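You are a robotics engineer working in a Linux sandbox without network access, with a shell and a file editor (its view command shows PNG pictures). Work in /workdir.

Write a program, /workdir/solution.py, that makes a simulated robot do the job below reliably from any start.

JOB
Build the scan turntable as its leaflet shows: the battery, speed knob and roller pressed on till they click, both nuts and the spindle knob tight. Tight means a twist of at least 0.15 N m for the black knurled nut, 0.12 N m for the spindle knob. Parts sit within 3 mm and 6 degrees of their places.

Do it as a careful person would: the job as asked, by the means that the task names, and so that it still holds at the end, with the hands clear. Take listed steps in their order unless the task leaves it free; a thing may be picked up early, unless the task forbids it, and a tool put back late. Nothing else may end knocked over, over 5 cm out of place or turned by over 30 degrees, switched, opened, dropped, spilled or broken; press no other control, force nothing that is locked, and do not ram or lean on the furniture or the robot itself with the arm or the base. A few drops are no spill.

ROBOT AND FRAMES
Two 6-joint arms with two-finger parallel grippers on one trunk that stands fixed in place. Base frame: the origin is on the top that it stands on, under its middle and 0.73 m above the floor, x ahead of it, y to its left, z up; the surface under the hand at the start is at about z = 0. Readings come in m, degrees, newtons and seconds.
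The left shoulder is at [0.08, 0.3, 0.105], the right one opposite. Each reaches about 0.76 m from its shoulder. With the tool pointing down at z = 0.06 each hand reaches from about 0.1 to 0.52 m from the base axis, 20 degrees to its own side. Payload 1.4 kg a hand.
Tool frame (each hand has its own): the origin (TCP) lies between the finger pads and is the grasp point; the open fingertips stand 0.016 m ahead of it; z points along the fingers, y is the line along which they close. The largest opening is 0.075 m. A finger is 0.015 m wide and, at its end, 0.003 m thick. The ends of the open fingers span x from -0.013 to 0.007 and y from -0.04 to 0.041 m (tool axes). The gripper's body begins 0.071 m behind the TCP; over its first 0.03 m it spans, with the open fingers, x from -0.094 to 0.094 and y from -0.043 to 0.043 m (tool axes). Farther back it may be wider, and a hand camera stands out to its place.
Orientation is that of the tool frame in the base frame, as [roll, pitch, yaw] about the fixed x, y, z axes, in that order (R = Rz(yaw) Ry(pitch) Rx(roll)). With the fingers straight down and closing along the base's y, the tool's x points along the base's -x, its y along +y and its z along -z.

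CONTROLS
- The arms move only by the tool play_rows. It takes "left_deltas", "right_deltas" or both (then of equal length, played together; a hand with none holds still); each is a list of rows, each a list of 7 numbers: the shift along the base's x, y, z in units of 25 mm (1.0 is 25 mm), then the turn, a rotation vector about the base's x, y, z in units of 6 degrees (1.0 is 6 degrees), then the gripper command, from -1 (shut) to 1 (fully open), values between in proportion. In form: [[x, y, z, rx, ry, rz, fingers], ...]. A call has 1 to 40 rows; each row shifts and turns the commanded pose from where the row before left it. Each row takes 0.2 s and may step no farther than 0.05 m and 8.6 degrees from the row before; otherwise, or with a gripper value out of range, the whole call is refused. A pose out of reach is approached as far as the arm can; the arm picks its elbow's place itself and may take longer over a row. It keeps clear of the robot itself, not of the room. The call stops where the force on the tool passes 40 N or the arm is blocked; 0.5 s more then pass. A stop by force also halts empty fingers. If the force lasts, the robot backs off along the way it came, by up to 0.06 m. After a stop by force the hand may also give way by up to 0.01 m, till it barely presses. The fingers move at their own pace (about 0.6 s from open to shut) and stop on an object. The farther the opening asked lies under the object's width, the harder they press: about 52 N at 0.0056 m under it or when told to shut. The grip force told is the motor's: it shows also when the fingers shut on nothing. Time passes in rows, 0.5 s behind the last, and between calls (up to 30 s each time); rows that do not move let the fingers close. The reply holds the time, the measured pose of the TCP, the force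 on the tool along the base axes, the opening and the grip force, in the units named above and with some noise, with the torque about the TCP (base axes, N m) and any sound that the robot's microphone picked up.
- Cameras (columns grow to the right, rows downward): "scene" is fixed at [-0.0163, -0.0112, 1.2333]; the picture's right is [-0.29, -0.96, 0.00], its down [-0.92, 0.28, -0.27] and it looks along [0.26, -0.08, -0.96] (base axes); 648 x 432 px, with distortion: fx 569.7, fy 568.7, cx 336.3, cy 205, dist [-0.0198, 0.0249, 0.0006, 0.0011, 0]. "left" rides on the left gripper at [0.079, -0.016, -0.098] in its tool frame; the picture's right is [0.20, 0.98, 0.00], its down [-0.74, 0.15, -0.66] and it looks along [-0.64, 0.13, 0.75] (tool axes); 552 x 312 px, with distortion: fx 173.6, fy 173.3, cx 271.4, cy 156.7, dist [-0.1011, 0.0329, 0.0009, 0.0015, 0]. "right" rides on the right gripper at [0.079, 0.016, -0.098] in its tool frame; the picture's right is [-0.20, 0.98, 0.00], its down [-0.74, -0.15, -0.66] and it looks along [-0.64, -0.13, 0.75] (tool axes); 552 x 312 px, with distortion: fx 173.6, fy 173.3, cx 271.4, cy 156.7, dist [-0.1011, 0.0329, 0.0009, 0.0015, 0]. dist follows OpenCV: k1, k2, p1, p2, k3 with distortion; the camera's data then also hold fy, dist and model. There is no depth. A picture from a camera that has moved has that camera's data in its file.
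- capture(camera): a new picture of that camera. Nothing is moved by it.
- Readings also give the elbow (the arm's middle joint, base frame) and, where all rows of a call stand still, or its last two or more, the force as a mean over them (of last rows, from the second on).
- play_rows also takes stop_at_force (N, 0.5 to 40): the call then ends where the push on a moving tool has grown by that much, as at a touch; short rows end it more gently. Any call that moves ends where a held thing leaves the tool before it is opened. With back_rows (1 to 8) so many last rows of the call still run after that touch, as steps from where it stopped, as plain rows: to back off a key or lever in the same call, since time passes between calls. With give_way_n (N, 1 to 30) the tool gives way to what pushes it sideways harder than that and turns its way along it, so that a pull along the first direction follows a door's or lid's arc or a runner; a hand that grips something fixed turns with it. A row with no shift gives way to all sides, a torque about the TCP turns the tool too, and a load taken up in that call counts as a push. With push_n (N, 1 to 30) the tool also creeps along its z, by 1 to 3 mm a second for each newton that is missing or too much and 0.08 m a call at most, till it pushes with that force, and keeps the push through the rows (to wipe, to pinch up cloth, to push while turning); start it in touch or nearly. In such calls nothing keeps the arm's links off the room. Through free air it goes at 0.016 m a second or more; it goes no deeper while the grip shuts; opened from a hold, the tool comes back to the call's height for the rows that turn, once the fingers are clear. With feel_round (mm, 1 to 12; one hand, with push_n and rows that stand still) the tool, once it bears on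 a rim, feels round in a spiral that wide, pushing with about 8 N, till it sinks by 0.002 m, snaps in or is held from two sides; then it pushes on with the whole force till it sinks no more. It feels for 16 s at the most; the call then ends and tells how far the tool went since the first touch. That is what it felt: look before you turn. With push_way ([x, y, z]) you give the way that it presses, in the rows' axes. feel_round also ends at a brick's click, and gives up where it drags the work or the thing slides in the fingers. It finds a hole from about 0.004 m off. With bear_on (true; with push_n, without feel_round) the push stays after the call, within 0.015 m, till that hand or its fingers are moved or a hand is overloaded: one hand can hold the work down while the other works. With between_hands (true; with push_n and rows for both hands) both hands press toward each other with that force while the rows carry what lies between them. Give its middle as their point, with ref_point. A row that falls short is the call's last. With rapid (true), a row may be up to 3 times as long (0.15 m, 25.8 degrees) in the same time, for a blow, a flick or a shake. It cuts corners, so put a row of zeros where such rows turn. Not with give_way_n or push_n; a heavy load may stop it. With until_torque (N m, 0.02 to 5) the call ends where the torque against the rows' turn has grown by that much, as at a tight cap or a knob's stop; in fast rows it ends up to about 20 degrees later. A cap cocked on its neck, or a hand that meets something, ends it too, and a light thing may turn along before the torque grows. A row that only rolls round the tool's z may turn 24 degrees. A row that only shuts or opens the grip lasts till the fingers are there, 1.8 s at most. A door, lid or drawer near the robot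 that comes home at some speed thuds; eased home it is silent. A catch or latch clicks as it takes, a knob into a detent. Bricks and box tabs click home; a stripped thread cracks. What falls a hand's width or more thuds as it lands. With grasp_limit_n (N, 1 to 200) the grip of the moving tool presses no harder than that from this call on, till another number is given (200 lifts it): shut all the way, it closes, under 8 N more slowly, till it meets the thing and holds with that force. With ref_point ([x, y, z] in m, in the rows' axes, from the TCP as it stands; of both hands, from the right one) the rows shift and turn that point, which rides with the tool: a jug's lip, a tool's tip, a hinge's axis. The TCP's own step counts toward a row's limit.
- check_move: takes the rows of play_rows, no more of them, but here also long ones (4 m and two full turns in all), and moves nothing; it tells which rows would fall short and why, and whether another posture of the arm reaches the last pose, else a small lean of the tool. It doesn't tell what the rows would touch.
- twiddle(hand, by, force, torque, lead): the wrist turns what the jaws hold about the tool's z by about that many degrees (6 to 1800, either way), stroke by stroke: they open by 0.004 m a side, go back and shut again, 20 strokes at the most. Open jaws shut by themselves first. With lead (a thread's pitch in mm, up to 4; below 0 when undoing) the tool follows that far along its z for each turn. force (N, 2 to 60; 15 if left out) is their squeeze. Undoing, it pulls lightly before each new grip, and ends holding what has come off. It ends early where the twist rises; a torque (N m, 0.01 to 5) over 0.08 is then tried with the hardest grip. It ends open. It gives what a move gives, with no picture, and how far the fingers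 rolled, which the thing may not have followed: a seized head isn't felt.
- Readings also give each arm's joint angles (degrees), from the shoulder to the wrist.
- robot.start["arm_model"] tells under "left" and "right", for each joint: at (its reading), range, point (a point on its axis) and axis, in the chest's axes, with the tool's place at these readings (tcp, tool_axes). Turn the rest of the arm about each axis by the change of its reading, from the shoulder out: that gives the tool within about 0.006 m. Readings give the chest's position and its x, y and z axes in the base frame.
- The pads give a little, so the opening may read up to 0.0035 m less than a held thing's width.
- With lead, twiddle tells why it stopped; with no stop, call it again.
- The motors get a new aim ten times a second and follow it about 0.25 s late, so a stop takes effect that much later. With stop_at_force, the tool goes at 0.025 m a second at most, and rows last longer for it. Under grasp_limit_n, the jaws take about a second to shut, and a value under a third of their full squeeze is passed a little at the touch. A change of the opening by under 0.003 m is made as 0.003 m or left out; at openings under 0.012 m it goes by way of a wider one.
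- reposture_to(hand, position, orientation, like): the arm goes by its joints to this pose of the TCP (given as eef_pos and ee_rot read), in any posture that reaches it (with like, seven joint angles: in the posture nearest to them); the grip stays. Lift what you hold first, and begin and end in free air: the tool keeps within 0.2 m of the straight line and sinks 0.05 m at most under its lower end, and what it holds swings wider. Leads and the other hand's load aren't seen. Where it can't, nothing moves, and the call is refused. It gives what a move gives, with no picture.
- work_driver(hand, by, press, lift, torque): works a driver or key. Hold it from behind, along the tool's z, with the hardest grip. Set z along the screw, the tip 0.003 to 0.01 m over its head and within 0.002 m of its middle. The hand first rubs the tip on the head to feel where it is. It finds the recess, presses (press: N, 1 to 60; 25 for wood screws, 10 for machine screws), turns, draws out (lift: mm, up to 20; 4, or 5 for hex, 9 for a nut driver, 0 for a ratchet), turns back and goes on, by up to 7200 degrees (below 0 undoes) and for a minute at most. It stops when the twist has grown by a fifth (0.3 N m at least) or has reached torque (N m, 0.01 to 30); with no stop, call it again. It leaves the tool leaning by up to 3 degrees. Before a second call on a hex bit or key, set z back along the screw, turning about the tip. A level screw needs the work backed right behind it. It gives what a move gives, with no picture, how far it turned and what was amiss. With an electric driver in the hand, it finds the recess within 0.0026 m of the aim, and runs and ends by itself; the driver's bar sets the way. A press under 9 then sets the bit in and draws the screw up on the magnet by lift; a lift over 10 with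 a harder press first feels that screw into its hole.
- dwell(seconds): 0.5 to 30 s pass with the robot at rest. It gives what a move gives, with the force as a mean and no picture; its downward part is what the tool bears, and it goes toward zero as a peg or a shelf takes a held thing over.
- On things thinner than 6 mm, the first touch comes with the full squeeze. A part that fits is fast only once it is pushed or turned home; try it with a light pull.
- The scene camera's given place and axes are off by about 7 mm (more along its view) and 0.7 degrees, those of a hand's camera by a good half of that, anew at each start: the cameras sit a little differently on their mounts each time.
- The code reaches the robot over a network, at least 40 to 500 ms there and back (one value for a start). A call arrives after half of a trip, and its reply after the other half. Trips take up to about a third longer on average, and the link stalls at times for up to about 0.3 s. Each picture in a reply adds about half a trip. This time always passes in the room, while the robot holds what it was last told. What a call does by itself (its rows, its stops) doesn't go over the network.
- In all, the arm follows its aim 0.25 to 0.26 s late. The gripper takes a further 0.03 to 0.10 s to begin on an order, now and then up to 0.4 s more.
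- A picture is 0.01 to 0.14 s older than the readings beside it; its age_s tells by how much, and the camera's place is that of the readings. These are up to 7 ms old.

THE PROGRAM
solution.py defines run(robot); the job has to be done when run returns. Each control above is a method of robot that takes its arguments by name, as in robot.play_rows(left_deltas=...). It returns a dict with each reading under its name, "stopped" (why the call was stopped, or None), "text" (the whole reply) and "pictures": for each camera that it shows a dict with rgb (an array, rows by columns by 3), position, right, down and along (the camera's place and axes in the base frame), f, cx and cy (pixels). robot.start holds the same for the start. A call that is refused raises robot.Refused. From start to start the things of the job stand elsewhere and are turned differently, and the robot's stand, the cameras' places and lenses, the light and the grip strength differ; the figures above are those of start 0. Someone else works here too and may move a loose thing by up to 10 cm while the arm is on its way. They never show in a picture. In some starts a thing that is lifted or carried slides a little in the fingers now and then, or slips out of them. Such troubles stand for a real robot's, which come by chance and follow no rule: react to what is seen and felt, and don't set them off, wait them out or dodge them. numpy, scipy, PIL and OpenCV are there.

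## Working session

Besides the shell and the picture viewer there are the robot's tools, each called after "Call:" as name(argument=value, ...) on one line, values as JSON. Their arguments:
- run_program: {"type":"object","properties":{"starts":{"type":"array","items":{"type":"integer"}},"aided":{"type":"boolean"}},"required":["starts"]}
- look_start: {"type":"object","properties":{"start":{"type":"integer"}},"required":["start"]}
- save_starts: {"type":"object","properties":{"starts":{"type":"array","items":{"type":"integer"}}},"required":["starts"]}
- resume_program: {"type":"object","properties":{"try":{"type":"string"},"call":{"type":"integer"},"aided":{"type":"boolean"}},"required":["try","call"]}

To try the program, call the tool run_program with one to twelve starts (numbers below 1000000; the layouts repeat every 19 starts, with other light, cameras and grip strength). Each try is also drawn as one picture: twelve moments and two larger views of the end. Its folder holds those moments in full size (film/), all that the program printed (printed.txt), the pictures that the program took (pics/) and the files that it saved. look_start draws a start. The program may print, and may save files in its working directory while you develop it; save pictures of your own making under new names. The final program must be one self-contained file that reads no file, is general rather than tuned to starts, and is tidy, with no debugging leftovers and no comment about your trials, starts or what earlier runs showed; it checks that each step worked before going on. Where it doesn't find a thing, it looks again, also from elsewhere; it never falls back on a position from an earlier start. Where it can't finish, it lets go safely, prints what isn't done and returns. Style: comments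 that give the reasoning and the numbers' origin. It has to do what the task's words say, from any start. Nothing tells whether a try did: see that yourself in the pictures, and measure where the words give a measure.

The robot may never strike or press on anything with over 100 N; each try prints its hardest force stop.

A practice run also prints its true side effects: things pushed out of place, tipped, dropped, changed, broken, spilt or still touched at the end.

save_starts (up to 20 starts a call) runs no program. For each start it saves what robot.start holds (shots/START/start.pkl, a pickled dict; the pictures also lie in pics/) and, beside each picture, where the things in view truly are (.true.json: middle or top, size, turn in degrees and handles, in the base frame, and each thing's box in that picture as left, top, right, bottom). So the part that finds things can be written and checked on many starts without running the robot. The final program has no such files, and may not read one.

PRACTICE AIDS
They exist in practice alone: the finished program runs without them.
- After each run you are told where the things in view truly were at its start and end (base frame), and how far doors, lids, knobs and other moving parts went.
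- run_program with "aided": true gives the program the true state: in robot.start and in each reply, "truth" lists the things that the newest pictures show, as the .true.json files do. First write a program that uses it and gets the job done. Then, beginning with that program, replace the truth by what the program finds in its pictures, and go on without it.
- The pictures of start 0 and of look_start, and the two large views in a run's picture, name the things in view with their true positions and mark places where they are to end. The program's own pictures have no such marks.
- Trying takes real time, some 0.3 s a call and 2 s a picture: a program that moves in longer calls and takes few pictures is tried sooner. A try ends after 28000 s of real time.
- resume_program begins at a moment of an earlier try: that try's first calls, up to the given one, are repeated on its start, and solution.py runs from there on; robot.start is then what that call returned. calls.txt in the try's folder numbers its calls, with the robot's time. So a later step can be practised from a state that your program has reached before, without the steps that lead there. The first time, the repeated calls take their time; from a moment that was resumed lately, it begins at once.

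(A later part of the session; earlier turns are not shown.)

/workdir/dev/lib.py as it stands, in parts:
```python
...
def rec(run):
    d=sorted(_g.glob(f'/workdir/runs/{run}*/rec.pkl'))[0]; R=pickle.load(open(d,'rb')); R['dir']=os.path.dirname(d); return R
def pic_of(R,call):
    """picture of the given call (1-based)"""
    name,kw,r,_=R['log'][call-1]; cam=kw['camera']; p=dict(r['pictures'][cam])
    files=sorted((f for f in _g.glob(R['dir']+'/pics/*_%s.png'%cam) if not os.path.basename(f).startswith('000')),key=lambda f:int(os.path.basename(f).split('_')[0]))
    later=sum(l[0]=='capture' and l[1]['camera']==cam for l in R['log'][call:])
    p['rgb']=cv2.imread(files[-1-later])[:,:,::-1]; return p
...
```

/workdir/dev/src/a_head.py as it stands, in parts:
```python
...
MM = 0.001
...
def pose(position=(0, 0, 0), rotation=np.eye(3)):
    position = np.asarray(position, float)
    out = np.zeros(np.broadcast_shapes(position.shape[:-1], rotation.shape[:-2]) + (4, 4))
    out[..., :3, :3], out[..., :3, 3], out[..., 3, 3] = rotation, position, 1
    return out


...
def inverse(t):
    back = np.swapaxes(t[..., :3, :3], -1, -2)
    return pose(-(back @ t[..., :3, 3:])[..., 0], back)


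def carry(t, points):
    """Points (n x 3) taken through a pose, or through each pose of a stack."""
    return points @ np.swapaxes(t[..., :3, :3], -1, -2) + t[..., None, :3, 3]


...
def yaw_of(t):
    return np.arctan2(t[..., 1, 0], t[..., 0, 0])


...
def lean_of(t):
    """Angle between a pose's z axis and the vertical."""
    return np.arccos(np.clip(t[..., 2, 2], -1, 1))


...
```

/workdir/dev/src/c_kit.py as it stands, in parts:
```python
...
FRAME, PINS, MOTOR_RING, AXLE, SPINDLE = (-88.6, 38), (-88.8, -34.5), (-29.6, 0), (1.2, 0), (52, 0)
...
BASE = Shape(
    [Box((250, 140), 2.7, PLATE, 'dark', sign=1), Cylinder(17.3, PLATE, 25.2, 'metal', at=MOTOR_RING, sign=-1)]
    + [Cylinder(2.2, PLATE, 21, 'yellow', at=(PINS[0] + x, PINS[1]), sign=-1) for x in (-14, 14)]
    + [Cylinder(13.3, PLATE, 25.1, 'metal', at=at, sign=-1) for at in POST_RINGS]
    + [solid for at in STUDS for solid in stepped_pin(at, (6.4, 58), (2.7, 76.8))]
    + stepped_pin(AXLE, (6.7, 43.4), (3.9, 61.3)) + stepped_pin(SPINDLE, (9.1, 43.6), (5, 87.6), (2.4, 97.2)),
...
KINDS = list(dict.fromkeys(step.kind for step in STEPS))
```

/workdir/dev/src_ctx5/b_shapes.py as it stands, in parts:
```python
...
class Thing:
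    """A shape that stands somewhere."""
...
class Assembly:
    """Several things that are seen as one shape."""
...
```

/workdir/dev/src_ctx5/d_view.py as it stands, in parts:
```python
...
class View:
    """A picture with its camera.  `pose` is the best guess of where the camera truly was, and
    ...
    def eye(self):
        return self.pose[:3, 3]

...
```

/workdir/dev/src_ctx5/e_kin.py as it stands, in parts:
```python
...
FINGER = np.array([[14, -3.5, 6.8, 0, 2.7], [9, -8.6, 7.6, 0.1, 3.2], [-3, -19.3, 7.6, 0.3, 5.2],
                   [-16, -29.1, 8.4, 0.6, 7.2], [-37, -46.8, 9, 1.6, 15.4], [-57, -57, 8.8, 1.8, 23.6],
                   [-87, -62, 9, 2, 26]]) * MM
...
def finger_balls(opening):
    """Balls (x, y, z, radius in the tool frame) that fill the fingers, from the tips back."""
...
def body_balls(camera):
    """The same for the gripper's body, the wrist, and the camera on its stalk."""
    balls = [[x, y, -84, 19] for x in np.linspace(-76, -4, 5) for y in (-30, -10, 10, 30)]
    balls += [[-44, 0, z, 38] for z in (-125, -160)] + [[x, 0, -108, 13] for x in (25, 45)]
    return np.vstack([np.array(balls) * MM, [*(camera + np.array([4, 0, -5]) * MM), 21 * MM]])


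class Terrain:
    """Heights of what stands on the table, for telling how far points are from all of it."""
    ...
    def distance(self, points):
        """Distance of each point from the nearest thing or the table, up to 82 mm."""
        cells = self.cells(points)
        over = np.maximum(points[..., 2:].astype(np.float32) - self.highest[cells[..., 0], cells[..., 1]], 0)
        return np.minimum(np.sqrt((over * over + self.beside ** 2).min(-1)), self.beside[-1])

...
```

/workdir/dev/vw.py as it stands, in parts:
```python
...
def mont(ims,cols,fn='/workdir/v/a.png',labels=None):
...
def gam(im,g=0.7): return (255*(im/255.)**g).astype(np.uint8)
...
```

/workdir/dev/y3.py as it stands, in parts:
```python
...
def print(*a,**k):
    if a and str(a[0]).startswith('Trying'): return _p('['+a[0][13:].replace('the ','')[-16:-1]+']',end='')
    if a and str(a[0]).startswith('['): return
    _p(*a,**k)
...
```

```bash
cd /workdir/dev; cat src/f_arm.py
```

```text
# ---------------------------------------------------------------------------
# Driving an arm.
# ---------------------------------------------------------------------------

WIDEST = 0.075
PINCH = np.array([1, 0, 11]) * MM  # The middle of the pads' ends, 5 mm behind the fingertips.
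# Friction keeps each joint this far behind its command (measured by reversing small steps).
SLACK = np.radians([0.25, 0.6, 0.5, 0.55, 0.43, 0.38])
# N m per radian that a joint is held off its command (from the readings while pressing on the base).
STIFFNESS = np.array([80, 80, 80, 10, 10, 10])
# Swung outward and raised, an arm is out of the other's way and of the scene camera's view.
PARKED = np.radians([-70, -10, 75, 80, 90, 0])
LINK_RADIUS = 0.04
ROW_UNITS = np.repeat([25 * MM, 6 * DEG], 3)
ROW_GRAIN = np.repeat([0.1 * MM, 0.01 * DEG], 3)  # The robot rounds each row so; unheeded, that adds up to centimetres.
# With the elbow bent less than this, the hand strays centimetres from its readings unless the elbow moves slowly.
STRAIGHT = 42 * DEG
OUT_OF_REACH = 'out of reach'


class Arm:
    """Joint angles are those that the motors read.  `motors` turns them into the poses in which the
    robot reads and is commanded, `link` into true poses, as calibration has found them."""

    def __init__(self, robot, side):
        self.robot, self.side = robot, side
        self.link = self.motors = Linkage(robot.start['arm_model'][side], np.array(robot.start['chest position']))
        self.sounds = ''         # All that has been heard since this was last emptied.
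        self.read(robot.start)
        self.mount = self.told_mount = inverse(self.tool) @ View(robot.start['pictures'][side]).told
        self.take_stand()
        self.bias = np.zeros(6)  # What it takes beyond the slack to bring the joints to their goal.
        self.span = WIDEST       # The opening that is asked for.

    def take_stand(self):
        """At first and after each stop, the robot's command is where the arm stands."""
        self.command = self.motors.forward(self.joints)  # The rows only ever shift it.
        self.aim = self.joints   # The same as motor angles.
        self.goal = self.joints  # What the joints should read by now.
        self.lag = np.zeros(6)   # The way in which each joint last moved.

    def read(self, reply):
        value = lambda name: np.array(reply[f'{self.side}_{name}'], float)
        self.joints = np.radians(value('joint angles'))[JOINTS]
        self.sharpen(pose(value('eef_pos'), Rotation.from_euler('xyz', value('ee_rot'), degrees=True).as_matrix()))
        self.force, self.torque, self.opening = value('wrist_force'), value('ft_torque'), float(value('opening'))
        self.sounds += str(reply.get('heard') or '')

    def sharpen(self, told):
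        """The joint angles are rounded more coarsely than the tool's pose."""
        finer = self.motors.inverse(told)
        if np.all(np.abs(finer - self.joints) < 10 * DEG):
            self.joints = finer

    @property
    def tool(self):
        return self.link.forward(self.joints)

    @property
    def sent(self):
        """Where the tool was last sent."""
        return self.link.forward(self.goal)

    @property
    def held_up(self):
        """How far the tool stands above where it was sent: a measure of how hard it presses."""
        return self.tool[2, 3] - self.sent[2, 3]

    def pieces(self, with_hand):
        """Convex pieces that cover the arm, with the plate that it stands on."""
        tool, points, _ = self.link.frames(self.joints)
        foot, ball = points[0] * [1, 1, 0], Ball(1.4 * LINK_RADIUS / MM, 0, 'dark').surface(0.02)
        ends = [*points[1:5 if with_hand else 4]]
        links = [np.vstack([a + ball, b + ball]) for a, b in zip(ends, ends[1:])]
        hand = [carry(tool, piece) for piece in hand_pieces(self.opening)]
        return [foot + block((-40, 40), (-104, 104), (0, 4))] + links + hand * with_hand

    def reaches(self, joints, margin=3 * DEG):
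        return self.link.room(joints) > margin

    def bend(self, joints):
        """The elbow's angle, as it reads or as the true pose of the tool needs it, whichever is less."""
        return np.minimum(joints, np.nan_to_num(self.motors.inverse(self.link.forward(joints))))[..., 2]

    def course(self, aims, pace):
        """Motor angles for the rows that lead through these aims, `pace` times as long as they may be.
        A fast move ends softly, or the arm would swing in the next picture."""
        course = [self.aim]
        for aim in aims:
            ends = self.motors.forward(np.linspace(course[-1], aim, 9))
            steps = 8 * gap(ends[1:], ends[:-1])
            count = max(length(steps[:, :3]).max() / 0.046, length(steps[:, 3:]).max() / (8.2 * DEG),
                        np.abs(aim - course[-1]).max() / (9 * DEG)) / pace
            course += list(np.linspace(course[-1], aim, max(1, int(np.ceil(count))) + 1)[1:])
        counts = 1 + np.abs(np.diff(np.minimum(self.bend(np.array(course)), STRAIGHT))) // (1.5 * DEG)
        course[1:] = [aim for a, b, count in zip(course, course[1:], counts) for aim in np.linspace(a, b, int(count) + 1)[1:]]
        while np.abs(course[-1] - course[-2])[:4].max() > 2 * DEG:
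            course.insert(-1, (course[-2] + course[-1]) / 2)
        return np.array(course[1:])

    def rows(self, course, span):
        """A row for each of these motor angles, and the command after them."""
        rows, command = [], self.command
        for tool in self.motors.forward(course):
            step = np.round(gap(tool, command) / ROW_GRAIN) * ROW_GRAIN
            command = nudged(command, step)
            rows.append([*map(float, step / ROW_UNITS), 2 * span / WIDEST - 1])
        return rows, command

    def admits(self, joints, span, margin=10 * MM):
        """Asks the robot whether it would let the hand come down into this posture, and this far to
        each side on the way, or finds that too near its body."""
        sides = margin * np.array([[1, 0, 0], [0, 1, 0], [-1, 0, 0], [0, -1, 0]])
        stages = [self.lifted(joints, height) for height in (0.12, 0.08, 0.05, 0)]
        near = self.link.inverse(shifted(self.link.forward(np.array(stages))[:, None], sides)).reshape(-1, 6)
        course = np.vstack([np.linspace(self.aim, stages[0], 18)[1:], near[self.reaches(near) & (near[:, 2] > 20 * DEG)]])
        return 'fall short' not in self.robot.check_move(**{f'{self.side}_deltas': self.rows(course, span)[0]})['text']

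    def drive(self, aims, pace, **options):
        """Gives why the robot stopped short of the last of these motor angles, or None."""
        rows, command = self.rows(self.course(aims, pace), self.span)
        for first in range(0, len(rows), 40):
            reply = self.robot.play_rows(**{f'{self.side}_deltas': rows[first:first + 40]}, **options)
            self.read(reply)
            if reply['stopped'] or OUT_OF_REACH in reply['text']:
                self.take_stand()
                return reply['stopped'] or OUT_OF_REACH
        self.command, self.aim = command, aims[-1]
        return None

    def attempt(self, path, pace=0.3, **options):
        """Moves through these joint angles, commanding each joint ahead by its slack.  Gives why
        the robot stopped short, or None."""
        path, aims = np.atleast_2d(path), []
        if not np.all(self.reaches(path, -3 * DEG)):
            raise Setback(f'the {self.side} arm cannot reach there')
        for goal in path:
            self.lag = np.where(np.abs(goal - self.goal) > 0.06 * DEG, np.sign(goal - self.goal), self.lag)
            self.goal = goal
            aims.append(np.clip(goal + self.bias + SLACK * self.lag, self.motors.low + 0.3 * DEG, self.motors.high - 0.3 * DEG))
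        return self.drive(aims, pace, **options)

    def follow(self, path, pace=0.3):
        way = np.vstack([self.goal, path])
        stop = self.attempt(path, pace)
        if stop == OUT_OF_REACH:  # Too near the robot's body, where only the way back is sure to be free.
            self.attempt(way[np.argmin(from_line(self.joints[None], way[:-1], way[1:]))::-1], pace)
        if stop:
            raise Setback(stop)

    def slide(self, *tools, step=8 * MM, pace=0.3):
        """Moves the tool in straight lines through these poses, by at most `step` a row.  At the end
        of the arm's reach, the way is cut short where it would stretch the elbow."""
        way = [self.sent]
        for tool in tools:
            run = gap(tool, way[-1])
            count = 1 + int(max(length(run[:3]), 0.1 * length(run[3:])) / step)
            way += list(nudged(way[-1], np.linspace(0, 1, count + 1)[1:, None] * run))
        path = self.link.inverse(np.array(way[1:]))
        self.follow(np.vstack([path[:-1][path[:-1, 2] > 15 * DEG], path[-1]]), pace)

    def rise(self, height):
        """Goes straight up from where the tool stands, as far as the arm can."""
        path = self.link.inverse(raised(self.tool, np.linspace(0, height, 2 + int(height / (8 * MM)))))
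        path = path[np.logical_and.accumulate(self.reaches(path, 0) & (path[:, 2] > 15 * DEG))]
        stop = len(path) and self.attempt(path)
        if stop and stop != OUT_OF_REACH:
            raise Setback(stop)

    def pressing(self, joints, point, force):
        """The goals with which these postures press straight down on a point that the tool bears on.  A
        goal straight below it would also push sideways, as the wrist is so much softer than the arm."""
        goals = joints - force * self.link.jacobian(joints, point[None])[..., 2, :] / STIFFNESS
        return np.clip(goals, self.link.low + 2 * DEG, self.link.high - 2 * DEG)

    def push(self, point, force):
        self.follow([self.pressing(self.joints, point, force)] * 3, 0.2)

    def softness(self, point):
        """How far below a point that the tool sticks on the command must lie, for each newton."""
        rates = self.link.jacobian(self.joints, point[None])[:3]
        return 1 / np.linalg.inv(rates / STIFFNESS @ rates.T)[2, 2]

    def relax(self):
        """Takes the pressure off what the tool bears on."""
        self.goal, self.lag = self.joints, np.zeros(6)
        self.follow(self.goal)

    def set_fingers(self, span):
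        self.span = float(np.clip(span, 0, WIDEST))
        self.follow(self.goal)

    def learn(self):
        """In free air, takes what the joints lack of their goal into the bias.  Each move scatters by
        0.2 degrees in every joint, so misses of that size count only half; friction explains 1.6 at most."""
        miss = self.goal - self.joints
        self.bias = np.clip(self.bias + miss - 0.5 * np.clip(miss, -0.4 * DEG, 0.4 * DEG), -1.6 * DEG, 1.6 * DEG)

    def dip(self, tool, drop):
        """Lowers the tool into a pose from `drop` above it.  Friction makes small corrections jump; but after
        a little swing to the side every joint comes the same way each time, so that the miss repeats."""
        over = raised(tool, max(drop, self.sent[2, 3] - tool[2, 3]))
        side = 2 * MM * self.link.frames(self.joints)[2][1]
        self.slide(raised(self.sent, over[2, 3] - self.sent[2, 3]), shifted(over, side), over, tool, step=6 * MM)

    def land(self, tool, drift):
        """Dips the open fingers till they are in this pose, allowing for the `drift` so far.  Gives the new drift."""
        for _ in range(4):
            self.dip(shifted(tool, -drift), 10 * MM)
            miss = (self.tool - tool)[:3] @ np.r_[PINCH, 1]
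            drift = np.clip(drift + 0.7 * miss, -10 * MM, 10 * MM)
            note('land', miss=miss, drift=drift, bend=self.bend(self.joints))  # DEV
            if length(miss[:2]) < 1.5 * MM and abs(miss[2]) < 2 * MM:
                break
        return drift

    def look(self):
        """A picture from the hand, with the fingers masked."""
        for _ in range(3):  # A picture is older than its readings, so the arm must have come to rest.
            before, view = self.tool, View(self.robot.capture(camera=self.side)['pictures'][self.side])
            self.sharpen(view.told @ inverse(self.told_mount))
            if length(gap(self.tool, before)[:3]) < 2 * MM:
                break
        view.arm, view.joints, view.pose = self, self.joints, self.tool @ self.mount
        for piece in hand_pieces(self.opening):
            view.blank(carry(self.tool, piece), 3)
        return view

    def clearances(self, terrain, joints, opening, load=np.zeros((0, 3))):
        """For each of a stack of postures, the room around each of the balls that fill the hand
        (its tips first) and the arm's links, and around the points of a load."""
        tool, points, _ = self.link.frames(joints)
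        hand = np.vstack([finger_balls(opening), body_balls(self.mount[:3, 3]), np.c_[load, np.zeros(len(load))]])
        middles = carry(tool, hand[:, :3])
        # The robot halts a hand 30 to 70 mm from the middle of its own upper arm, so room there counts half.
        own = (np.minimum(from_line(middles, points[..., 1, :], points[..., 2, :]),
                          from_line(middles, points[..., 1, :], points[..., 0, :] * [1, 1, 0])) - hand[:, 3] - 0.025) / 2
        shares = [(1, 0.7)] + [(2, share) for share in np.linspace(0, 1, 6)] + [(3, 1)]
        links = np.stack([points[..., i, :] * (1 - s) + points[..., i + 1, :] * s for i, s in shares], -2)
        return np.concatenate([np.minimum(terrain.distance(middles) - hand[:, 3], own),
                               terrain.distance(links) - LINK_RADIUS], -1)

    def lifted(self, joints, height, radius=0.0):
        """The posture with the TCP above at this height, and at least this far from the shoulder's axis.  Where
        the arm is too short for that the tool leans outward; where the wrist would bend too far it moves outward."""
        tool = self.link.forward(joints)
        away = (tool[:3, 3] - self.link.points[0]) * [1, 1, 0]
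        if tool[2, 3] >= height and length(away) >= radius:
            return joints
        leans, shifts = (axis.reshape(-1, 1) for axis in np.meshgrid(np.arange(0, 76, 3) * DEG, np.arange(0, 0.1, 0.015)))
        tops = [*tool[:2, 3], max(height, tool[2, 3])] + (shifts + max(0.0, radius - length(away))) * unit(away)
        options = self.link.inverse(pose(tops, turn(-leans * self.link.frames(joints)[2][1]) @ tool[:3, :3]))
        options = options[np.argsort((leans / (12 * DEG) + shifts / 0.015)[:, 0])]
        options = options[self.reaches(options, 2 * DEG)]
        options = options[self.bend(options) > STRAIGHT - 4 * DEG] if len(options) else options
        return options[0] if len(options) else joints

    def route(self, terrain, goal, load=np.zeros((0, 3)), floor=0.0, margin=0.018):
        """Joint angles of a clear way to a goal: up to `floor` at least, out from the shoulder, across and down, as
        low as will do.  Near its ends a way may be as tight as they are.  Gives the way and how much room it lacks."""
        best, heights = None, np.r_[floor, np.arange(max(floor, 0.03) + 0.02, 0.28, 0.03)]
        # A hand that swings within 14 cm of the shoulder's axis may meet the arm; a retry gets another radius.
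        for height, radius in itertools.product(heights, (RANDOM.uniform(0.15, 0.19), 0.0)):
            sides = []
            for end in self.goal, goal:
                low = self.link.forward(end)[2, 3]
                side = [end] + [self.lifted(end, z) for z in np.arange(height, low + 0.005, -0.03)[::-1]]
                sides.append(side + [self.lifted(side[-1], 0, radius)])
            way = np.array(sides[0] + sides[1][::-1])
            fine = np.vstack([np.linspace(a, b, 2 + int(np.abs(b - a).max() / (1.5 * DEG))) for a, b in zip(way, way[1:])])
            clear = self.clearances(terrain, fine, self.span or self.opening, load)
            points = self.link.forward(fine)[:, :3, 3]
            needed = np.min([clear[i] - 2 * MM + 0.2 * length(points - points[i])[:, None] for i in (0, -1)], 0)
            lack = (np.minimum(needed, margin) - clear).max()
            if best is None or lack < best[1] - MM:
                best = way[1:], lack
            if lack <= 2 * MM:
                break
        return best

    def vantages(self, terrain, target, distances, margin, slants=(20,)):
        """Clear postures in which the camera sees a point from these distances, `slants` degrees off
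        the tool's z (at 39 the fingers are in the way).  Gives them and the cameras' poses."""
        grid = np.meshgrid(np.arange(0, 360, 15), np.arange(-20, 61, 10), (-20, 0, 20), slants, distances)
        yaw, tilt, bank, slant, distance = (axis.ravel() for axis in grid)
        rotation = about(2, yaw * DEG) @ about(1, -tilt * DEG) @ about(0, bank * DEG) @ TOOL_DOWN
        sight = distance[:, None] * np.c_[-np.sin(slant * DEG), 0 * slant, np.cos(slant * DEG)] + self.mount[:3, 3]
        joints = self.link.inverse(pose(target - (rotation @ sight[..., None])[..., 0], rotation))
        joints = joints[self.reaches(joints, 6 * DEG)]
        if len(joints):
            joints = joints[(self.clearances(terrain, joints, WIDEST).min(1) > margin) & (self.bend(joints) > STRAIGHT + 5 * DEG)]
        return joints, self.link.forward(joints) @ self.mount if len(joints) else np.zeros((0, 4, 4))
```

```bash
cd /workdir/dev; python t100.py 038_start44 100 360 land base | cut -c1-160 | head -130
```

```text
102 held 0.93 0.93 [-0.0, -0.8, 0.9] [-0.0, -0.8, 0.9] w 29.1
103 peck [0.0, 0.0] [0.1, -0.9, 24.2] h 24.2 up -1.3 F [-0.3  0.2  0. ]
104 peck [-0.0, 5.5] [-1.1, 8.5, 19.1] h 19.1 up 10.1 F [ 0.6 -0.3 10.5]
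105 peck [0.0, -5.5] [0.7, -5.0, 19.3] h 19.3 up 10.2 F [0.5 1.2 9.9]
106 peck [-0.2, -0.1] [0.6, -0.6, 14.8] h 14.3 up 5.7 F [1.4 1.  6.8]
107 press [-0.6, -0.3, 13.3] h 12.7 up 31.6 F [-0.4 -0.5 16.5] False
108 press [-0.7, -0.1, 11.7] h 11.2 up 41.8 F [-2.5 -1.  22.2] True
115 MOVE motor left 5.18 [152.2, 257.2, 0.0] lean 0 toolz [-0.17 -0.04 -0.98] None
117 ident motor -> motor 1.61 0.85 [150.3, 259.3, -0.6]
117 ident spindle knob -> spindle knob 2.00 1.00 [167.1, 179.9, 0.4]
121 low motor 0.69 [151.6, 258.2, -0.2] [150.3, 259.3, -0.6] 0
124 held 0.70 0.72 [-0.5, 0.5, 0.4] [-0.7, 0.4, 0.8] w 24.6
129 held 0.58 0.68 [-0.1, 0.3, 0.1] [-0.2, -0.3, 2.3] w 24.6
130 peck [0.0, 0.0] [-0.0, 0.4, 31.1] h 31.1 up -0.4 F [ 3.8 -2.   1.1]
131 peck [0.1, -0.1] [-1.6, -2.5, 29.2] h 29.3 up 18.5 F [ 3.3 -1.1 11.8]
132 peck [0.0, 0.1] [-0.9, -0.8, 29.5] h 27.6 up 18.8 F [ 1.8 -1.3 11.2]
133 peck [0.1, 0.9] [0.3, 2.4, 29.2] h 25.2 up 18.5 F [ 2.3 -1.3 11.3]
134 peck [1.0, -0.7] [0.3, -2.1, 29.7] h 25.6 up 19.0 F [ 2.7 -2.1 10.9]
135 peck [-2.0, 1.1] [-1.0, -0.9, 30.3] h 26.1 up 19.6 F [ 1.1 -2.   9.8]
136 peck [2.7, 3.2] [1.6, 3.6, 29.9] h 25.6 up 19.2 F [ 0.2 -1.  11. ]
137 peck [-2.0, 1.1] [-1.2, -0.8, 30.1] h 25.7 up 19.4 F [ 3.6 -0.9 10.8]
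138 peck [-2.3, 2.2] [-1.6, 1.6, 29.7] h 25.2 up 19.0 F [ 3.7 -1.  10.6]
141 held 0.69 0.72 [0.1, 0.2, -0.1] [-0.1, -0.0, 0.1] w 24.6
146 held 0.55 0.58 [-0.1, 0.1, -0.0] [-0.1, 0.2, -0.1] w 24.6
147 peck [0.0, 0.0] [-0.6, 0.8, 28.9] h 28.9 up -2.6 F [ 3.7 -0.7  1.5]
148 peck [-0.0, -0.0] [-1.4, -2.7, 28.7] h 28.8 up 18.1 F [ 3.2 -1.9  9.6]
149 peck [0.0, 0.1] [-1.6, -0.2, 29.0] h 27.2 up 18.4 F [ 2.  -2.1  9.6]
150 peck [0.7, -0.1] [-1.5, 0.5, 28.6] h 25.1 up 18.0 F [-0.3  1.7  9.5]
151 peck [1.6, -0.1] [1.4, 0.1, 29.0] h 25.4 up 18.3 F [ 2.7 -1.5  9.8]
152 peck [-4.8, -2.2] [-3.9, -3.2, 28.6] h 24.9 up 18.0 F [ 2.7 -1.6 10.1]
153 peck [-4.3, -0.8] [-4.0, -0.6, 27.9] h 24.3 up 17.3 F [ 2.8 -1.5  9.9]
154 peck [-2.1, 3.3] [-2.2, 2.9, 28.7] h 25.2 up 18.0 F [ 3.6 -0.6  8.4]
155 peck [1.5, -1.5] [1.9, -2.1, 29.3] h 25.8 up 18.7 F [ 3.6 -2.4 11.4]
156 peck [-4.8, -1.7] [-3.7, -3.1, 28.8] h 25.3 up 18.2 F [ 3.3 -1.6  9.4]
157 peck [8.3, 2.3] [7.9, 2.6, 31.0] h 27.4 up 20.4 F [ 3.3 -2.2  9.6]
158 peck [0.6, 1.7] [0.8, 2.0, 28.9] h 25.3 up 18.2 F [ 3.6  0.1 10.6]
159 peck [-3.8, 0.9] [-2.6, 1.3, 28.3] h 24.8 up 17.7 F [ 2.5 -1.   9.1]
160 peck [-0.3, 4.8] [-2.2, 4.5, 28.9] h 25.3 up 18.2 F [ 3.2 -1.9 10.7]
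161 peck [4.1, -1.5] [4.0, -3.0, 30.2] h 26.6 up 19.6 F [ 2.7 -1.4 10.8]
162 peck [-4.9, 0.2] [-4.9, 0.9, 28.3] h 24.7 up 17.7 F [ 2.6 -0.9  9.1]
163 peck [3.6, 0.1] [3.1, 0.4, 29.7] h 26.2 up 19.1 F [ 2.9 -1.3 10.3]
164 SETBACK the motor does not go into its place
167 held 0.73 0.73 [-0.2, -0.0, 0.1] [-0.3, -0.1, 0.3] w 24.6
180 MOVE motor left 6.72 [150.5, 257.9, 0.0] lean 0 toolz [-0.17 -0.04 -0.98] None
182 ident spindle knob -> spindle knob 2.00 1.00 [167.0, 180.3, 1.2]
182 ident motor -> motor 1.58 0.87 [148.2, 258.2, -0.5]
186 low motor 0.68 [149.4, 257.2, -0.4] [148.2, 258.2, -0.5] 0
189 held 0.67 0.67 [0.0, 0.5, 0.1] [-0.1, 0.5, 0.3] w 24.6
194 held 0.72 0.59 [-0.1, -0.2, -0.0] [-0.1, 0.0, 0.1] w 24.6
195 peck [0.0, 0.0] [-0.5, 1.2, 30.3] h 30.3 up -1.2 F [ 2.7 -0.4  0.3]
196 peck [-0.0, -0.0] [-1.7, -3.2, 28.6] h 28.6 up 18.0 F [ 3.2 -1.2 10.8]
197 peck [-0.4, 0.1] [-1.1, -0.1, 28.6] h 26.6 up 17.9 F [ 2.5 -1.6 11.5]
198 peck [0.7, 0.4] [0.8, -0.3, 29.0] h 25.7 up 18.3 F [ 2.2 -0.5 11.4]
199 peck [-2.8, 0.1] [-2.5, -0.2, 28.6] h 25.1 up 18.0 F [ 2.8 -1.5 10.8]
200 peck [-1.6, 3.0] [-1.6, 2.8, 28.4] h 24.9 up 17.7 F [ 1.9 -1.6 10.7]
201 peck [1.9, -3.4] [1.7, -5.4, 30.0] h 26.6 up 19.3 F [ 3.5 -1.6 10.6]
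202 peck [2.0, 1.8] [1.2, 3.4, 29.5] h 26.0 up 18.8 F [ 2.5 -0.5 11.2]
203 peck [-4.1, -1.1] [-3.5, -1.4, 28.7] h 25.0 up 18.1 F [ 3.8 -1.8 11.1]
206 held 0.71 0.70 [-0.2, 0.2, 0.1] [-0.1, 0.3, -0.0] w 24.6
211 held 0.77 0.75 [-0.0, 0.4, 0.3] [0.0, -0.4, 1.8] w 24.6
212 peck [0.0, 0.0] [-0.1, 1.0, 28.6] h 28.6 up -2.9 F [ 2.4 -1.3  2.5]
213 peck [0.0, 0.1] [-0.7, -2.5, 28.4] h 28.3 up 17.8 F [ 3.1 -1.7 10.6]
214 peck [-0.3, -0.0] [-0.9, -0.4, 28.3] h 26.3 up 17.7 F [-0.4  0.   9.8]
215 peck [0.8, 0.0] [-0.5, 0.1, 28.0] h 24.9 up 17.4 F [ 2.8 -2.  11.1]
216 peck [1.4, 1.7] [0.4, 2.1, 28.2] h 25.2 up 17.6 F [ 2.2 -1.3 10.1]
217 peck [-3.5, -0.7] [-3.5, -1.7, 27.8] h 24.8 up 17.2 F [ 2.9 -0.9 11.3]
218 peck [1.8, -1.4] [0.3, -0.6, 28.3] h 25.3 up 17.7 F [ 3.  -0.9 11.1]
219 peck [-3.7, 1.2] [-3.3, 3.1, 27.3] h 24.4 up 16.7 F [ 3.2 -1.8 10.7]
220 peck [3.1, -0.6] [2.3, -2.9, 29.0] h 26.1 up 18.4 F [ 3.1 -0.8 11.3]
221 peck [-3.4, 0.5] [-1.7, 0.8, 28.0] h 25.1 up 17.5 F [ 2.7 -0.2 10.7]
222 peck [5.2, -0.1] [4.2, -2.6, 30.0] h 27.1 up 19.5 F [ 2.3 -1.5 10.2]
223 peck [-4.7, -3.2] [-4.6, -3.4, 27.5] h 24.5 up 16.9 F [ 3.6 -0.7 11.4]
224 peck [5.2, -0.1] [5.6, -0.1, 30.2] h 27.4 up 19.7 F [ 2.8 -0.9  9.7]
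225 peck [0.6, 3.5] [1.5, 4.8, 29.2] h 26.3 up 18.6 F [-0.5  1.1  9.8]
226 peck [-3.8, 0.3] [-4.6, -0.8, 28.4] h 25.4 up 17.8 F [0.1 0.9 8.7]
227 peck [-3.7, 5.6] [-4.0, 5.3, 28.0] h 25.1 up 17.5 F [ 1.3 -0.5 11.5]
228 peck [-1.1, -8.3] [-0.3, -10.1, 28.9] h 25.9 up 18.3 F [ 4.3 -2.4 11.4]
229 SETBACK the motor does not go into its place
232 held 0.71 0.69 [0.4, 0.5, -0.5] [0.4, 0.2, -0.8] w 24.6
244 MOVE motor left 6.5 [150.3, 257.4, 0.0] lean 0 toolz [-0.17 -0.04 -0.98] None
246 ident spindle knob -> spindle knob 2.00 1.00 [166.9, 179.8, 0.7]
246 ident motor -> motor 1.54 0.85 [147.3, 256.9, -0.9]
249 low motor 0.72 [148.5, 255.8, -0.4] [147.3, 256.9, -0.9] 0
252 held 0.66 0.66 [-0.1, 0.5, 0.3] [-0.3, 0.5, 0.7] w 24.6
257 held 0.64 0.67 [-0.0, 0.0, -0.0] [-0.1, 0.3, -0.8] w 24.6
258 peck [0.0, 0.0] [-0.2, 1.6, 29.6] h 29.6 up -1.9 F [ 0.6  1.1 -0.7]
259 peck [-0.1, 0.0] [-1.0, -2.0, 27.9] h 28.0 up 17.3 F [ 2.8 -1.9 10.7]
260 peck [-0.1, 0.1] [-0.7, -0.3, 27.8] h 25.9 up 17.1 F [ 2.8 -2.  10.9]
261 peck [0.2, 0.9] [-0.4, 0.3, 27.9] h 25.2 up 17.2 F [ 2.7 -1.4 11.7]
262 peck [1.4, -0.5] [0.7, -1.4, 28.2] h 25.5 up 17.5 F [ 1.3 -0.4 10.7]
263 peck [0.6, 2.5] [0.1, 2.9, 28.5] h 25.7 up 17.8 F [ 2.5 -1.4 10. ]
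264 peck [-3.0, -1.6] [-1.2, -3.3, 28.2] h 25.4 up 17.6 F [ 3.3 -0.5 10.5]
265 peck [-2.9, 1.1] [-1.9, 1.3, 28.2] h 25.3 up 17.5 F [ 4.5 -1.4  9.5]
266 peck [2.1, 0.8] [0.8, 1.0, 28.3] h 25.4 up 17.6 F [ 2.1 -1.1 10.8]
269 held 0.63 0.63 [0.1, 0.2, -0.2] [0.2, 0.3, -0.5] w 24.6
274 held 0.64 0.66 [-0.0, -0.2, -0.1] [-0.0, 0.0, -0.7] w 24.6
275 peck [0.0, 0.0] [-0.3, 1.4, 28.0] h 28.0 up -3.5 F [ 3.2 -1.9  0.9]
276 peck [0.0, 0.0] [-0.6, -0.4, 30.0] h 30.0 up -1.5 F [-4.3  2.  -1.8]
277 peck [-0.1, -0.1] [-0.7, -3.0, 27.7] h 27.7 up 17.0 F [ 3.3 -0.8  8.8]
278 peck [-0.4, -0.1] [-0.6, -0.4, 27.9] h 26.1 up 17.3 F [ 2.9 -1.4 10.2]
279 peck [0.5, 0.7] [-0.4, 0.4, 27.7] h 25.2 up 17.1 F [-0.4  0.2  9.1]
280 peck [-3.3, 0.1] [-1.4, -0.1, 27.4] h 24.8 up 16.7 F [ 4.5 -1.1  9.4]
281 peck [1.2, 2.0] [-0.4, 2.1, 27.8] h 25.4 up 17.2 F [ 1.8 -0.9  9.7]
282 peck [1.8, -0.3] [0.6, -0.2, 27.5] h 25.0 up 16.9 F [ 2.6 -1.1 13.6]
283 peck [-3.8, -1.4] [-2.0, -3.3, 27.8] h 25.3 up 17.1 F [ 3.  -1.1  9.8]
284 peck [-3.7, 1.0] [-2.5, 1.3, 27.2] h 24.7 up 16.5 F [ 2.9 -0.8  9.4]
285 peck [-4.3, -1.0] [-3.9, -2.2, 27.6] h 25.1 up 16.9 F [ 3.  -0.9  8.4]
286 peck [2.2, 0.5] [1.9, 1.7, 28.0] h 25.6 up 17.4 F [ 2.2 -1.7 10.4]
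287 peck [-4.3, 2.6] [-4.1, 2.6, 27.0] h 24.5 up 16.3 F [ 3.3 -1.4  9.9]
288 peck [-7.3, -3.6] [-6.7, -3.7, 26.5] h 24.1 up 15.8 F [ 3.4 -2.4  9. ]
289 peck [-0.1, -5.3] [-1.3, -6.0, 27.3] h 25.0 up 16.6 F [ 2.6 -1.9 10.2]
290 peck [1.4, 4.0] [1.1, 5.4, 27.5] h 25.3 up 16.9 F [1.7 0.5 9.6]
291 peck [2.4, -1.3] [1.2, -2.0, 27.7] h 25.4 up 17.1 F [1.2 0.4 8.9]
292 peck [-4.8, -0.2] [-3.8, 1.0, 26.8] h 24.4 up 16.1 F [-0.2 -0.3  9. ]
293 SETBACK the motor does not go into its place
296 held 0.70 0.72 [-0.3, 0.2, 0.1] [0.6, 0.9, -1.3] w 24.6
309 MOVE motor right 8.08 [148.9, 255.7, 0.0] lean 0 toolz [-0.35  0.61 -0.71] None
311 ident motor -> motor 1.76 0.78 [146.7, 257.7, 1.0]
314 low motor 0.83 [148.6, 256.5, 2.9] [146.7, 257.7, 1.0] 0
316 low motor 0.77 [148.8, 255.6, 3.1] [148.6, 256.5, 2.9] 0
319 held 0.80 0.79 [0.8, -0.4, -0.5] [0.8, -0.4, -0.5] w 24.3
324 held 0.89 0.89 [0.0, 0.1, -0.1] [0.0, 0.1, -0.1] w 24.3
325 peck [0.0, 0.0] [-0.3, -0.6, 30.7] h 30.7 up -0.8 F [2.2 1.2 0.7]
326 peck [-0.1, 0.0] [0.3, 2.4, 16.4] h 16.4 up 2.6 F [0.3 0.6 0.7]
327 sink [-0.5, 3.5, 13.2] h 13.3 up 9.7 F [ 0.1 -1.9  6.5] 
331 inspect 0.82 0.85 192 [0.3, 2.5, 0.4, 33.3, 2.7, -0.1]
334 MOVE speed knob left 3.17 [331.4, 341.1, -0.0] lean 0 toolz [ 0.    0.5  -0.87] None
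336 ident speed knob -> speed knob 1.80 0.79 [331.6, 341.3, -0.1]
340 low speed knob 0.73 [331.9, 340.7, 1.1] [331.6, 341.3, -0.1] 0
343 held 0.88 0.88 [-0.0, -0.1, 0.1] [-0.0, -0.1, 0.1] w 18.6
```

```bash
cd /workdir/dev; cat lib.py | head -60; sed -n 1,60p src/c_kit.py; grep -n "def hand_pieces" -A45 src/e_kin.py; ls ../runs/038_start44/film
```

```text
import os; os.environ['OMP_NUM_THREADS']='1'; os.environ['OPENBLAS_NUM_THREADS']='1'
import glob as _g, pickle, json, time, sys
for _f in sorted(_g.glob('/workdir/dev/src/*.py')): exec(compile(open(_f).read(),_f,'exec'))
from vw import load,mont,gam,zoom
np.set_printoptions(precision=2,suppress=True,linewidth=200)
def overlay(v,items,sc=3,pad=10,others=(),flip=True):
    im=cv2.resize(gam(v.rgb.astype(np.uint8)),None,fx=sc,fy=sc,interpolation=cv2.INTER_CUBIC); U=[]
    for (sh,pl),col in zip(items,itertools.cycle([(255,0,0),(0,255,255),(255,255,0)])):
        uv=v.edge_marks(sh,pl,others)[1]; U.append(uv)
        for u in uv: cv2.circle(im,tuple(((u+.5)*sc-.5).round().astype(int)),1,col,-1)
    uv=np.vstack(U)
    if len(uv) and pad is not None:
        lo=np.maximum((uv.min(0)-pad)*sc,0).astype(int); hi=((uv.max(0)+pad)*sc).astype(int); im=im[lo[1]:hi[1],lo[0]:hi[0]]
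    return im[::-1,::-1] if flip else im
def rec(run):
    d=sorted(_g.glob(f'/workdir/runs/{run}*/rec.pkl'))[0]; R=pickle.load(open(d,'rb')); R['dir']=os.path.dirname(d); return R
def pic_of(R,call):
    """picture of the given call (1-based)"""
    name,kw,r,_=R['log'][call-1]; cam=kw['camera']; p=dict(r['pictures'][cam])
    files=sorted((f for f in _g.glob(R['dir']+'/pics/*_%s.png'%cam) if not os.path.basename(f).startswith('000')),key=lambda f:int(os.path.basename(f).split('_')[0]))
    later=sum(l[0]=='capture' and l[1]['camera']==cam for l in R['log'][call:])
    p['rgb']=cv2.imread(files[-1-later])[:,:,::-1]; return p
def note(*a,**k): NOTES.append((a,k))
NOTES=[]


# ---------------------------------------------------------------------------
# The kit.  Sizes were measured by fitting these shapes to close pictures from all sides.
# ---------------------------------------------------------------------------

def thirds(radius, middle=0.0):
    return [(middle + radius * np.cos(a), radius * np.sin(a)) for a in np.radians([0, 120, 240])]


# Places on the base plate, whose x runs from the battery's end to the turntable's (mm).
FRAME, PINS, MOTOR_RING, AXLE, SPINDLE = (-88.6, 38), (-88.8, -34.5), (-29.6, 0), (1.2, 0), (52, 0)
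STUDS = [(-29.6, -43.1), (-29.6, 43.1)]
POST_RINGS = thirds(48.2, SPINDLE[0])
PLATE = 13.5


def stepped_pin(at, *steps):
    """A pin on the plate, from the radius and the top of each of its steps."""
    lows = [PLATE] + [top for _, top in steps]
    return [Cylinder(radius, low, top, 'metal', at=at) for (radius, top), low in zip(steps, lows)]


BASE = Shape(
    [Box((250, 140), 2.7, PLATE, 'dark', sign=1), Cylinder(17.3, PLATE, 25.2, 'metal', at=MOTOR_RING, sign=-1)]
    + [Cylinder(2.2, PLATE, 21, 'yellow', at=(PINS[0] + x, PINS[1]), sign=-1) for x in (-14, 14)]
    + [Cylinder(13.3, PLATE, 25.1, 'metal', at=at, sign=-1) for at in POST_RINGS]
    + [solid for at in STUDS for solid in stepped_pin(at, (6.4, 58), (2.7, 76.8))]
    + stepped_pin(AXLE, (6.7, 43.4), (3.9, 61.3)) + stepped_pin(SPINDLE, (9.1, 43.6), (5, 87.6), (2.4, 97.2)),
    rings=[(*MOTOR_RING, 14.1, 25.2, 1)] + [(*at, 9.3, 25.1, 1) for at in POST_RINGS],
    frames=[(*FRAME, 61.2, 39.5, 18.7, -1), (*FRAME, 53.4, 31.9, 18.7, 1)], pitch=3)


class Kind(Shape):
    """A kind of part.  It is gripped `level` above its foot, across one of its `widths` (along
    its y and, if there are two, along its x), or anyhow if the grip is `round`.  Turned by
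    `period` degrees it is the same.  Some have much the same outline upside down (`flip`), and only a bore,
    a print or a ball on the `marked` end (-1 for the foot, 1 for the top) tells the difference."""

    def __init__(self, name, solids, level, widths, round=True, period=15, marked=0, **marks):
        super().__init__(solids, **marks)
        self.marked, self.ends = marked, {-1: self.pieces[0][:, 2].min(), 1: self.pieces[0][:, 2].max()}
        self.flip = pose(sum(self.ends.values()) * UP, about(1, np.pi))
        self.name, self.level, self.period = name, level * MM, period
        self.grips = {yaw: widths[0] * MM for yaw in range(0, 360, 15)} if round else {
            yaw + half: width * MM for yaw, width in zip((0, 90), widths) for half in (0, 180) if width}
        # The turns in which it is looked for; a long thing takes finer ones.
        self.upright = standing(0, 0, np.arange(0, period, 15 if self.radius > 0.04 else 30) * DEG)
        # The lines about which it may tip over, and the postures in which it stays; a flat part doesn't stay on edge.
        self.sides = range(0, period, 30 if round else 90)
        lying = [min((self.resting(yaw, lean) for lean in range(84, 97)), key=lambda rest: carry(rest, self.middle[None])[0, 2])
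                 for yaw in self.sides]
        self.rests = [np.eye(4)] + lying * bool(self.height > 0.6 * np.ptp(self.hull[:, :2], axis=0).min())
        # The leans from which it safely falls back on its foot.
        topples = np.arctan2(np.ptp(self.pieces[0][:, :2], axis=0).min(), self.height) / DEG
        self.tips = [lean for lean in range(-30, 31, 15) if abs(lean) <= max(0, topples - 18)]

    def resting(self, yaw, lean):
        """The part on the table, tipped by `lean` about the line along which grips of this yaw close."""
        rotation = about(1, lean * DEG) @ about(2, -yaw * DEG)
113:def hand_pieces(opening):
114-    """Convex pieces of the gripper, as points in the tool frame."""
115-    pieces = [block((-94, 14), (-48, 48), (-101, -66)), block((-80, -8), (-36, 36), (-200, -101))]
116-    for side in (-1, 1):
117-        corners = finger_corners(side, opening)
118-        pieces += [corners[i:i + 2].reshape(-1, 3) for i in range(len(corners) - 1)]
119-    return pieces
120-
121-
122-def finger_balls(opening):
123-    """Balls (x, y, z, radius in the tool frame) that fill the fingers, from the tips back."""
124-    balls = []
125-    for z in np.array([14.7, 11, 7, 2, -3, -9, -15, -22, -30, -39, -49, -60, -74]) * MM:
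126-        far, near, inner, outer = (np.interp(-z, -FINGER[:, 0], column) for column in FINGER.T[1:])
127-        radius = max(outer - inner, 2.6 * MM) / 2
128-        for x in np.linspace(far + radius, near - radius, 5):
129-            balls += [[x, side * (opening / 2 + inner + radius), z, radius] for side in (-1, 1)]
130-    return np.array(balls)
131-
132-
133-def body_balls(camera):
134-    """The same for the gripper's body, the wrist, and the camera on its stalk."""
135-    balls = [[x, y, -84, 19] for x in np.linspace(-76, -4, 5) for y in (-30, -10, 10, 30)]
136-    balls += [[-44, 0, z, 38] for z in (-125, -160)] + [[x, 0, -108, 13] for x in (25, 45)]
137-    return np.vstack([np.array(balls) * MM, [*(camera + np.array([4, 0, -5]) * MM), 21 * MM]])
138-
139-
140-class Terrain:
141-    """Heights of what stands on the table, for telling how far points are from all of it."""
142-    CELL = 2 * MM
143-    CORNER, CELLS = np.array([-0.2, -0.9]), np.array([550, 900])
144-    RANGES = np.array([0, 1, 2, 3, 4, 6, 8, 11, 14, 18, 23, 29, 36, 46])  # In cells.
145-
146-    def __init__(self, pieces):
147-        """Each convex piece counts as solid from its highest point down."""
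148-        heights = np.zeros(self.CELLS, np.float32)
149-        for piece in sorted(pieces, key=lambda points: points[:, 2].max()):
150-            cv2.fillConvexPoly(heights, cv2.convexHull(self.cells(piece)[:, ::-1].copy()), float(piece[:, 2].max()))
151-        layers = [heights]
152-        for step in np.diff(self.RANGES):
153-            layers.append(cv2.dilate(layers[-1], cv2.getStructuringElement(cv2.MORPH_ELLIPSE, (2 * step + 1,) * 2)))
154-        self.highest = np.stack(layers, -1)  # The highest top within each range.
155-        self.beside = (np.r_[0, (self.RANGES[1:] + self.RANGES[:-1]) / 2] * self.CELL).astype(np.float32)
156-
157-    def cells(self, points):
158-        return np.clip((points[..., :2] - self.CORNER) / self.CELL + 0.5, 0, self.CELLS - 1).astype(np.int32)
00_0s.png
01_114s.png
02_221s.png
03_516s.png
04_823s.png
05_1106s.png
06_1319s.png
07_1787s.png
08_2142s.png
09_2536s.png
10_2823s.png
11_2976s.png
```

```bash
cd /workdir/dev; python - <<'E'
from lib import *
R=rec('038_start44')
N=R['notes']
b=[n for n in N if n['tag']=='base' and n['call']==129][0]
h=[n for n in N if n['tag']=='held' and n['call']==129][0]
base=b['pose']; tool=h['tool']; print('base',base[:3,3]*1e3,np.degrees(yaw_of(base)))
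T=inverse(base)@tool; print('tool in base',T[:3,3]*1e3,'\n',T[:3,:3])
grip=inverse(tool)@h['pose']; print('grip',grip[:3,3]*1e3, 'lean part',np.degrees(lean_of(h['pose'])))
build=Thing(Assembly(Thing({k.name:k for k in KINDS+[]}.get(k,BASE),p) for k,p in b['fitted']),np.eye(4))
ter=Terrain([p+[0.3,0,0] for p in build.pieces])
for z in 28,25,20,14:
    t=pose([*(np.array(MOTOR_RING)*MM),z*MM],(inverse(base)@h['pose'])[:3,:3])@inverse(grip)
    hand=np.vstack([finger_balls(0.0246),body_balls(np.array([.079,-.016,-.098]))])
    m=carry(t,hand[:,:3]); d=ter.distance(m+[0.3,0,0])-hand[:,3]; i=np.argsort(d)[:3]
    print(z,[(int(k),round(d[k]*1e3,1),(hand[k]*1e3).round(0).tolist(),(m[k]*1e3).round(0).tolist()) for k in i])
print(FINGER*1e3)
ims=[]
for c in 129,146,194:
    v=View(pic_of(R,c)); ims.append(cv2.resize(gam(v.rgb.astype(np.uint8))[::-1,::-1],None,fx=1.5,fy=1.5))
mont(ims,2)
E
```

```text
base [401.83  -1.62   1.42] 88.33833068880853
tool in base [-31.48  -0.85  69.64] 
 [[-0.95  0.26 -0.17]
 [ 0.26  0.97  0.05]
 [ 0.17  0.01 -0.98]]
grip [-5.56  0.76 33.7 ] lean part 0.19841172402628637
28 [(51, np.float64(6.5), [-21.0, 16.0, -9.0, 3.0], [-4.0, 8.0, 67.0]), (61, np.float64(8.5), [-25.0, 16.0, -15.0, 3.0], [1.0, 7.0, 73.0]), (41, np.float64(11.6), [-17.0, 15.0, -3.0, 2.0], [-9.0, 9.0, 62.0])]
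25 [(51, np.float64(4.8), [-21.0, 16.0, -9.0, 3.0], [-4.0, 8.0, 64.0]), (61, np.float64(5.7), [-25.0, 16.0, -15.0, 3.0], [1.0, 7.0, 70.0]), (63, np.float64(10.7), [-18.0, 16.0, -15.0, 3.0], [-6.0, 9.0, 71.0])]
20 [(61, np.float64(1.3), [-25.0, 16.0, -15.0, 3.0], [1.0, 7.0, 65.0]), (51, np.float64(4.2), [-21.0, 16.0, -9.0, 3.0], [-4.0, 8.0, 59.0]), (63, np.float64(7.8), [-18.0, 16.0, -15.0, 3.0], [-6.0, 9.0, 66.0])]
14 [(61, np.float64(-0.2), [-25.0, 16.0, -15.0, 3.0], [1.0, 7.0, 59.0]), (133, np.float64(4.0), [-76.0, 30.0, -84.0, 19.0], [64.0, 4.0, 118.0]), (51, np.float64(4.2), [-21.0, 16.0, -9.0, 3.0], [-4.0, 8.0, 53.0])]
[[ 14.   -3.5   6.8   0.    2.7]
 [  9.   -8.6   7.6   0.1   3.2]
 [ -3.  -19.3   7.6   0.3   5.2]
 [-16.  -29.1   8.4   0.6   7.2]
 [-37.  -46.8   9.    1.6  15.4]
 [-57.  -57.    8.8   1.8  23.6]
 [-87.  -62.    9.    2.   26. ]]
```

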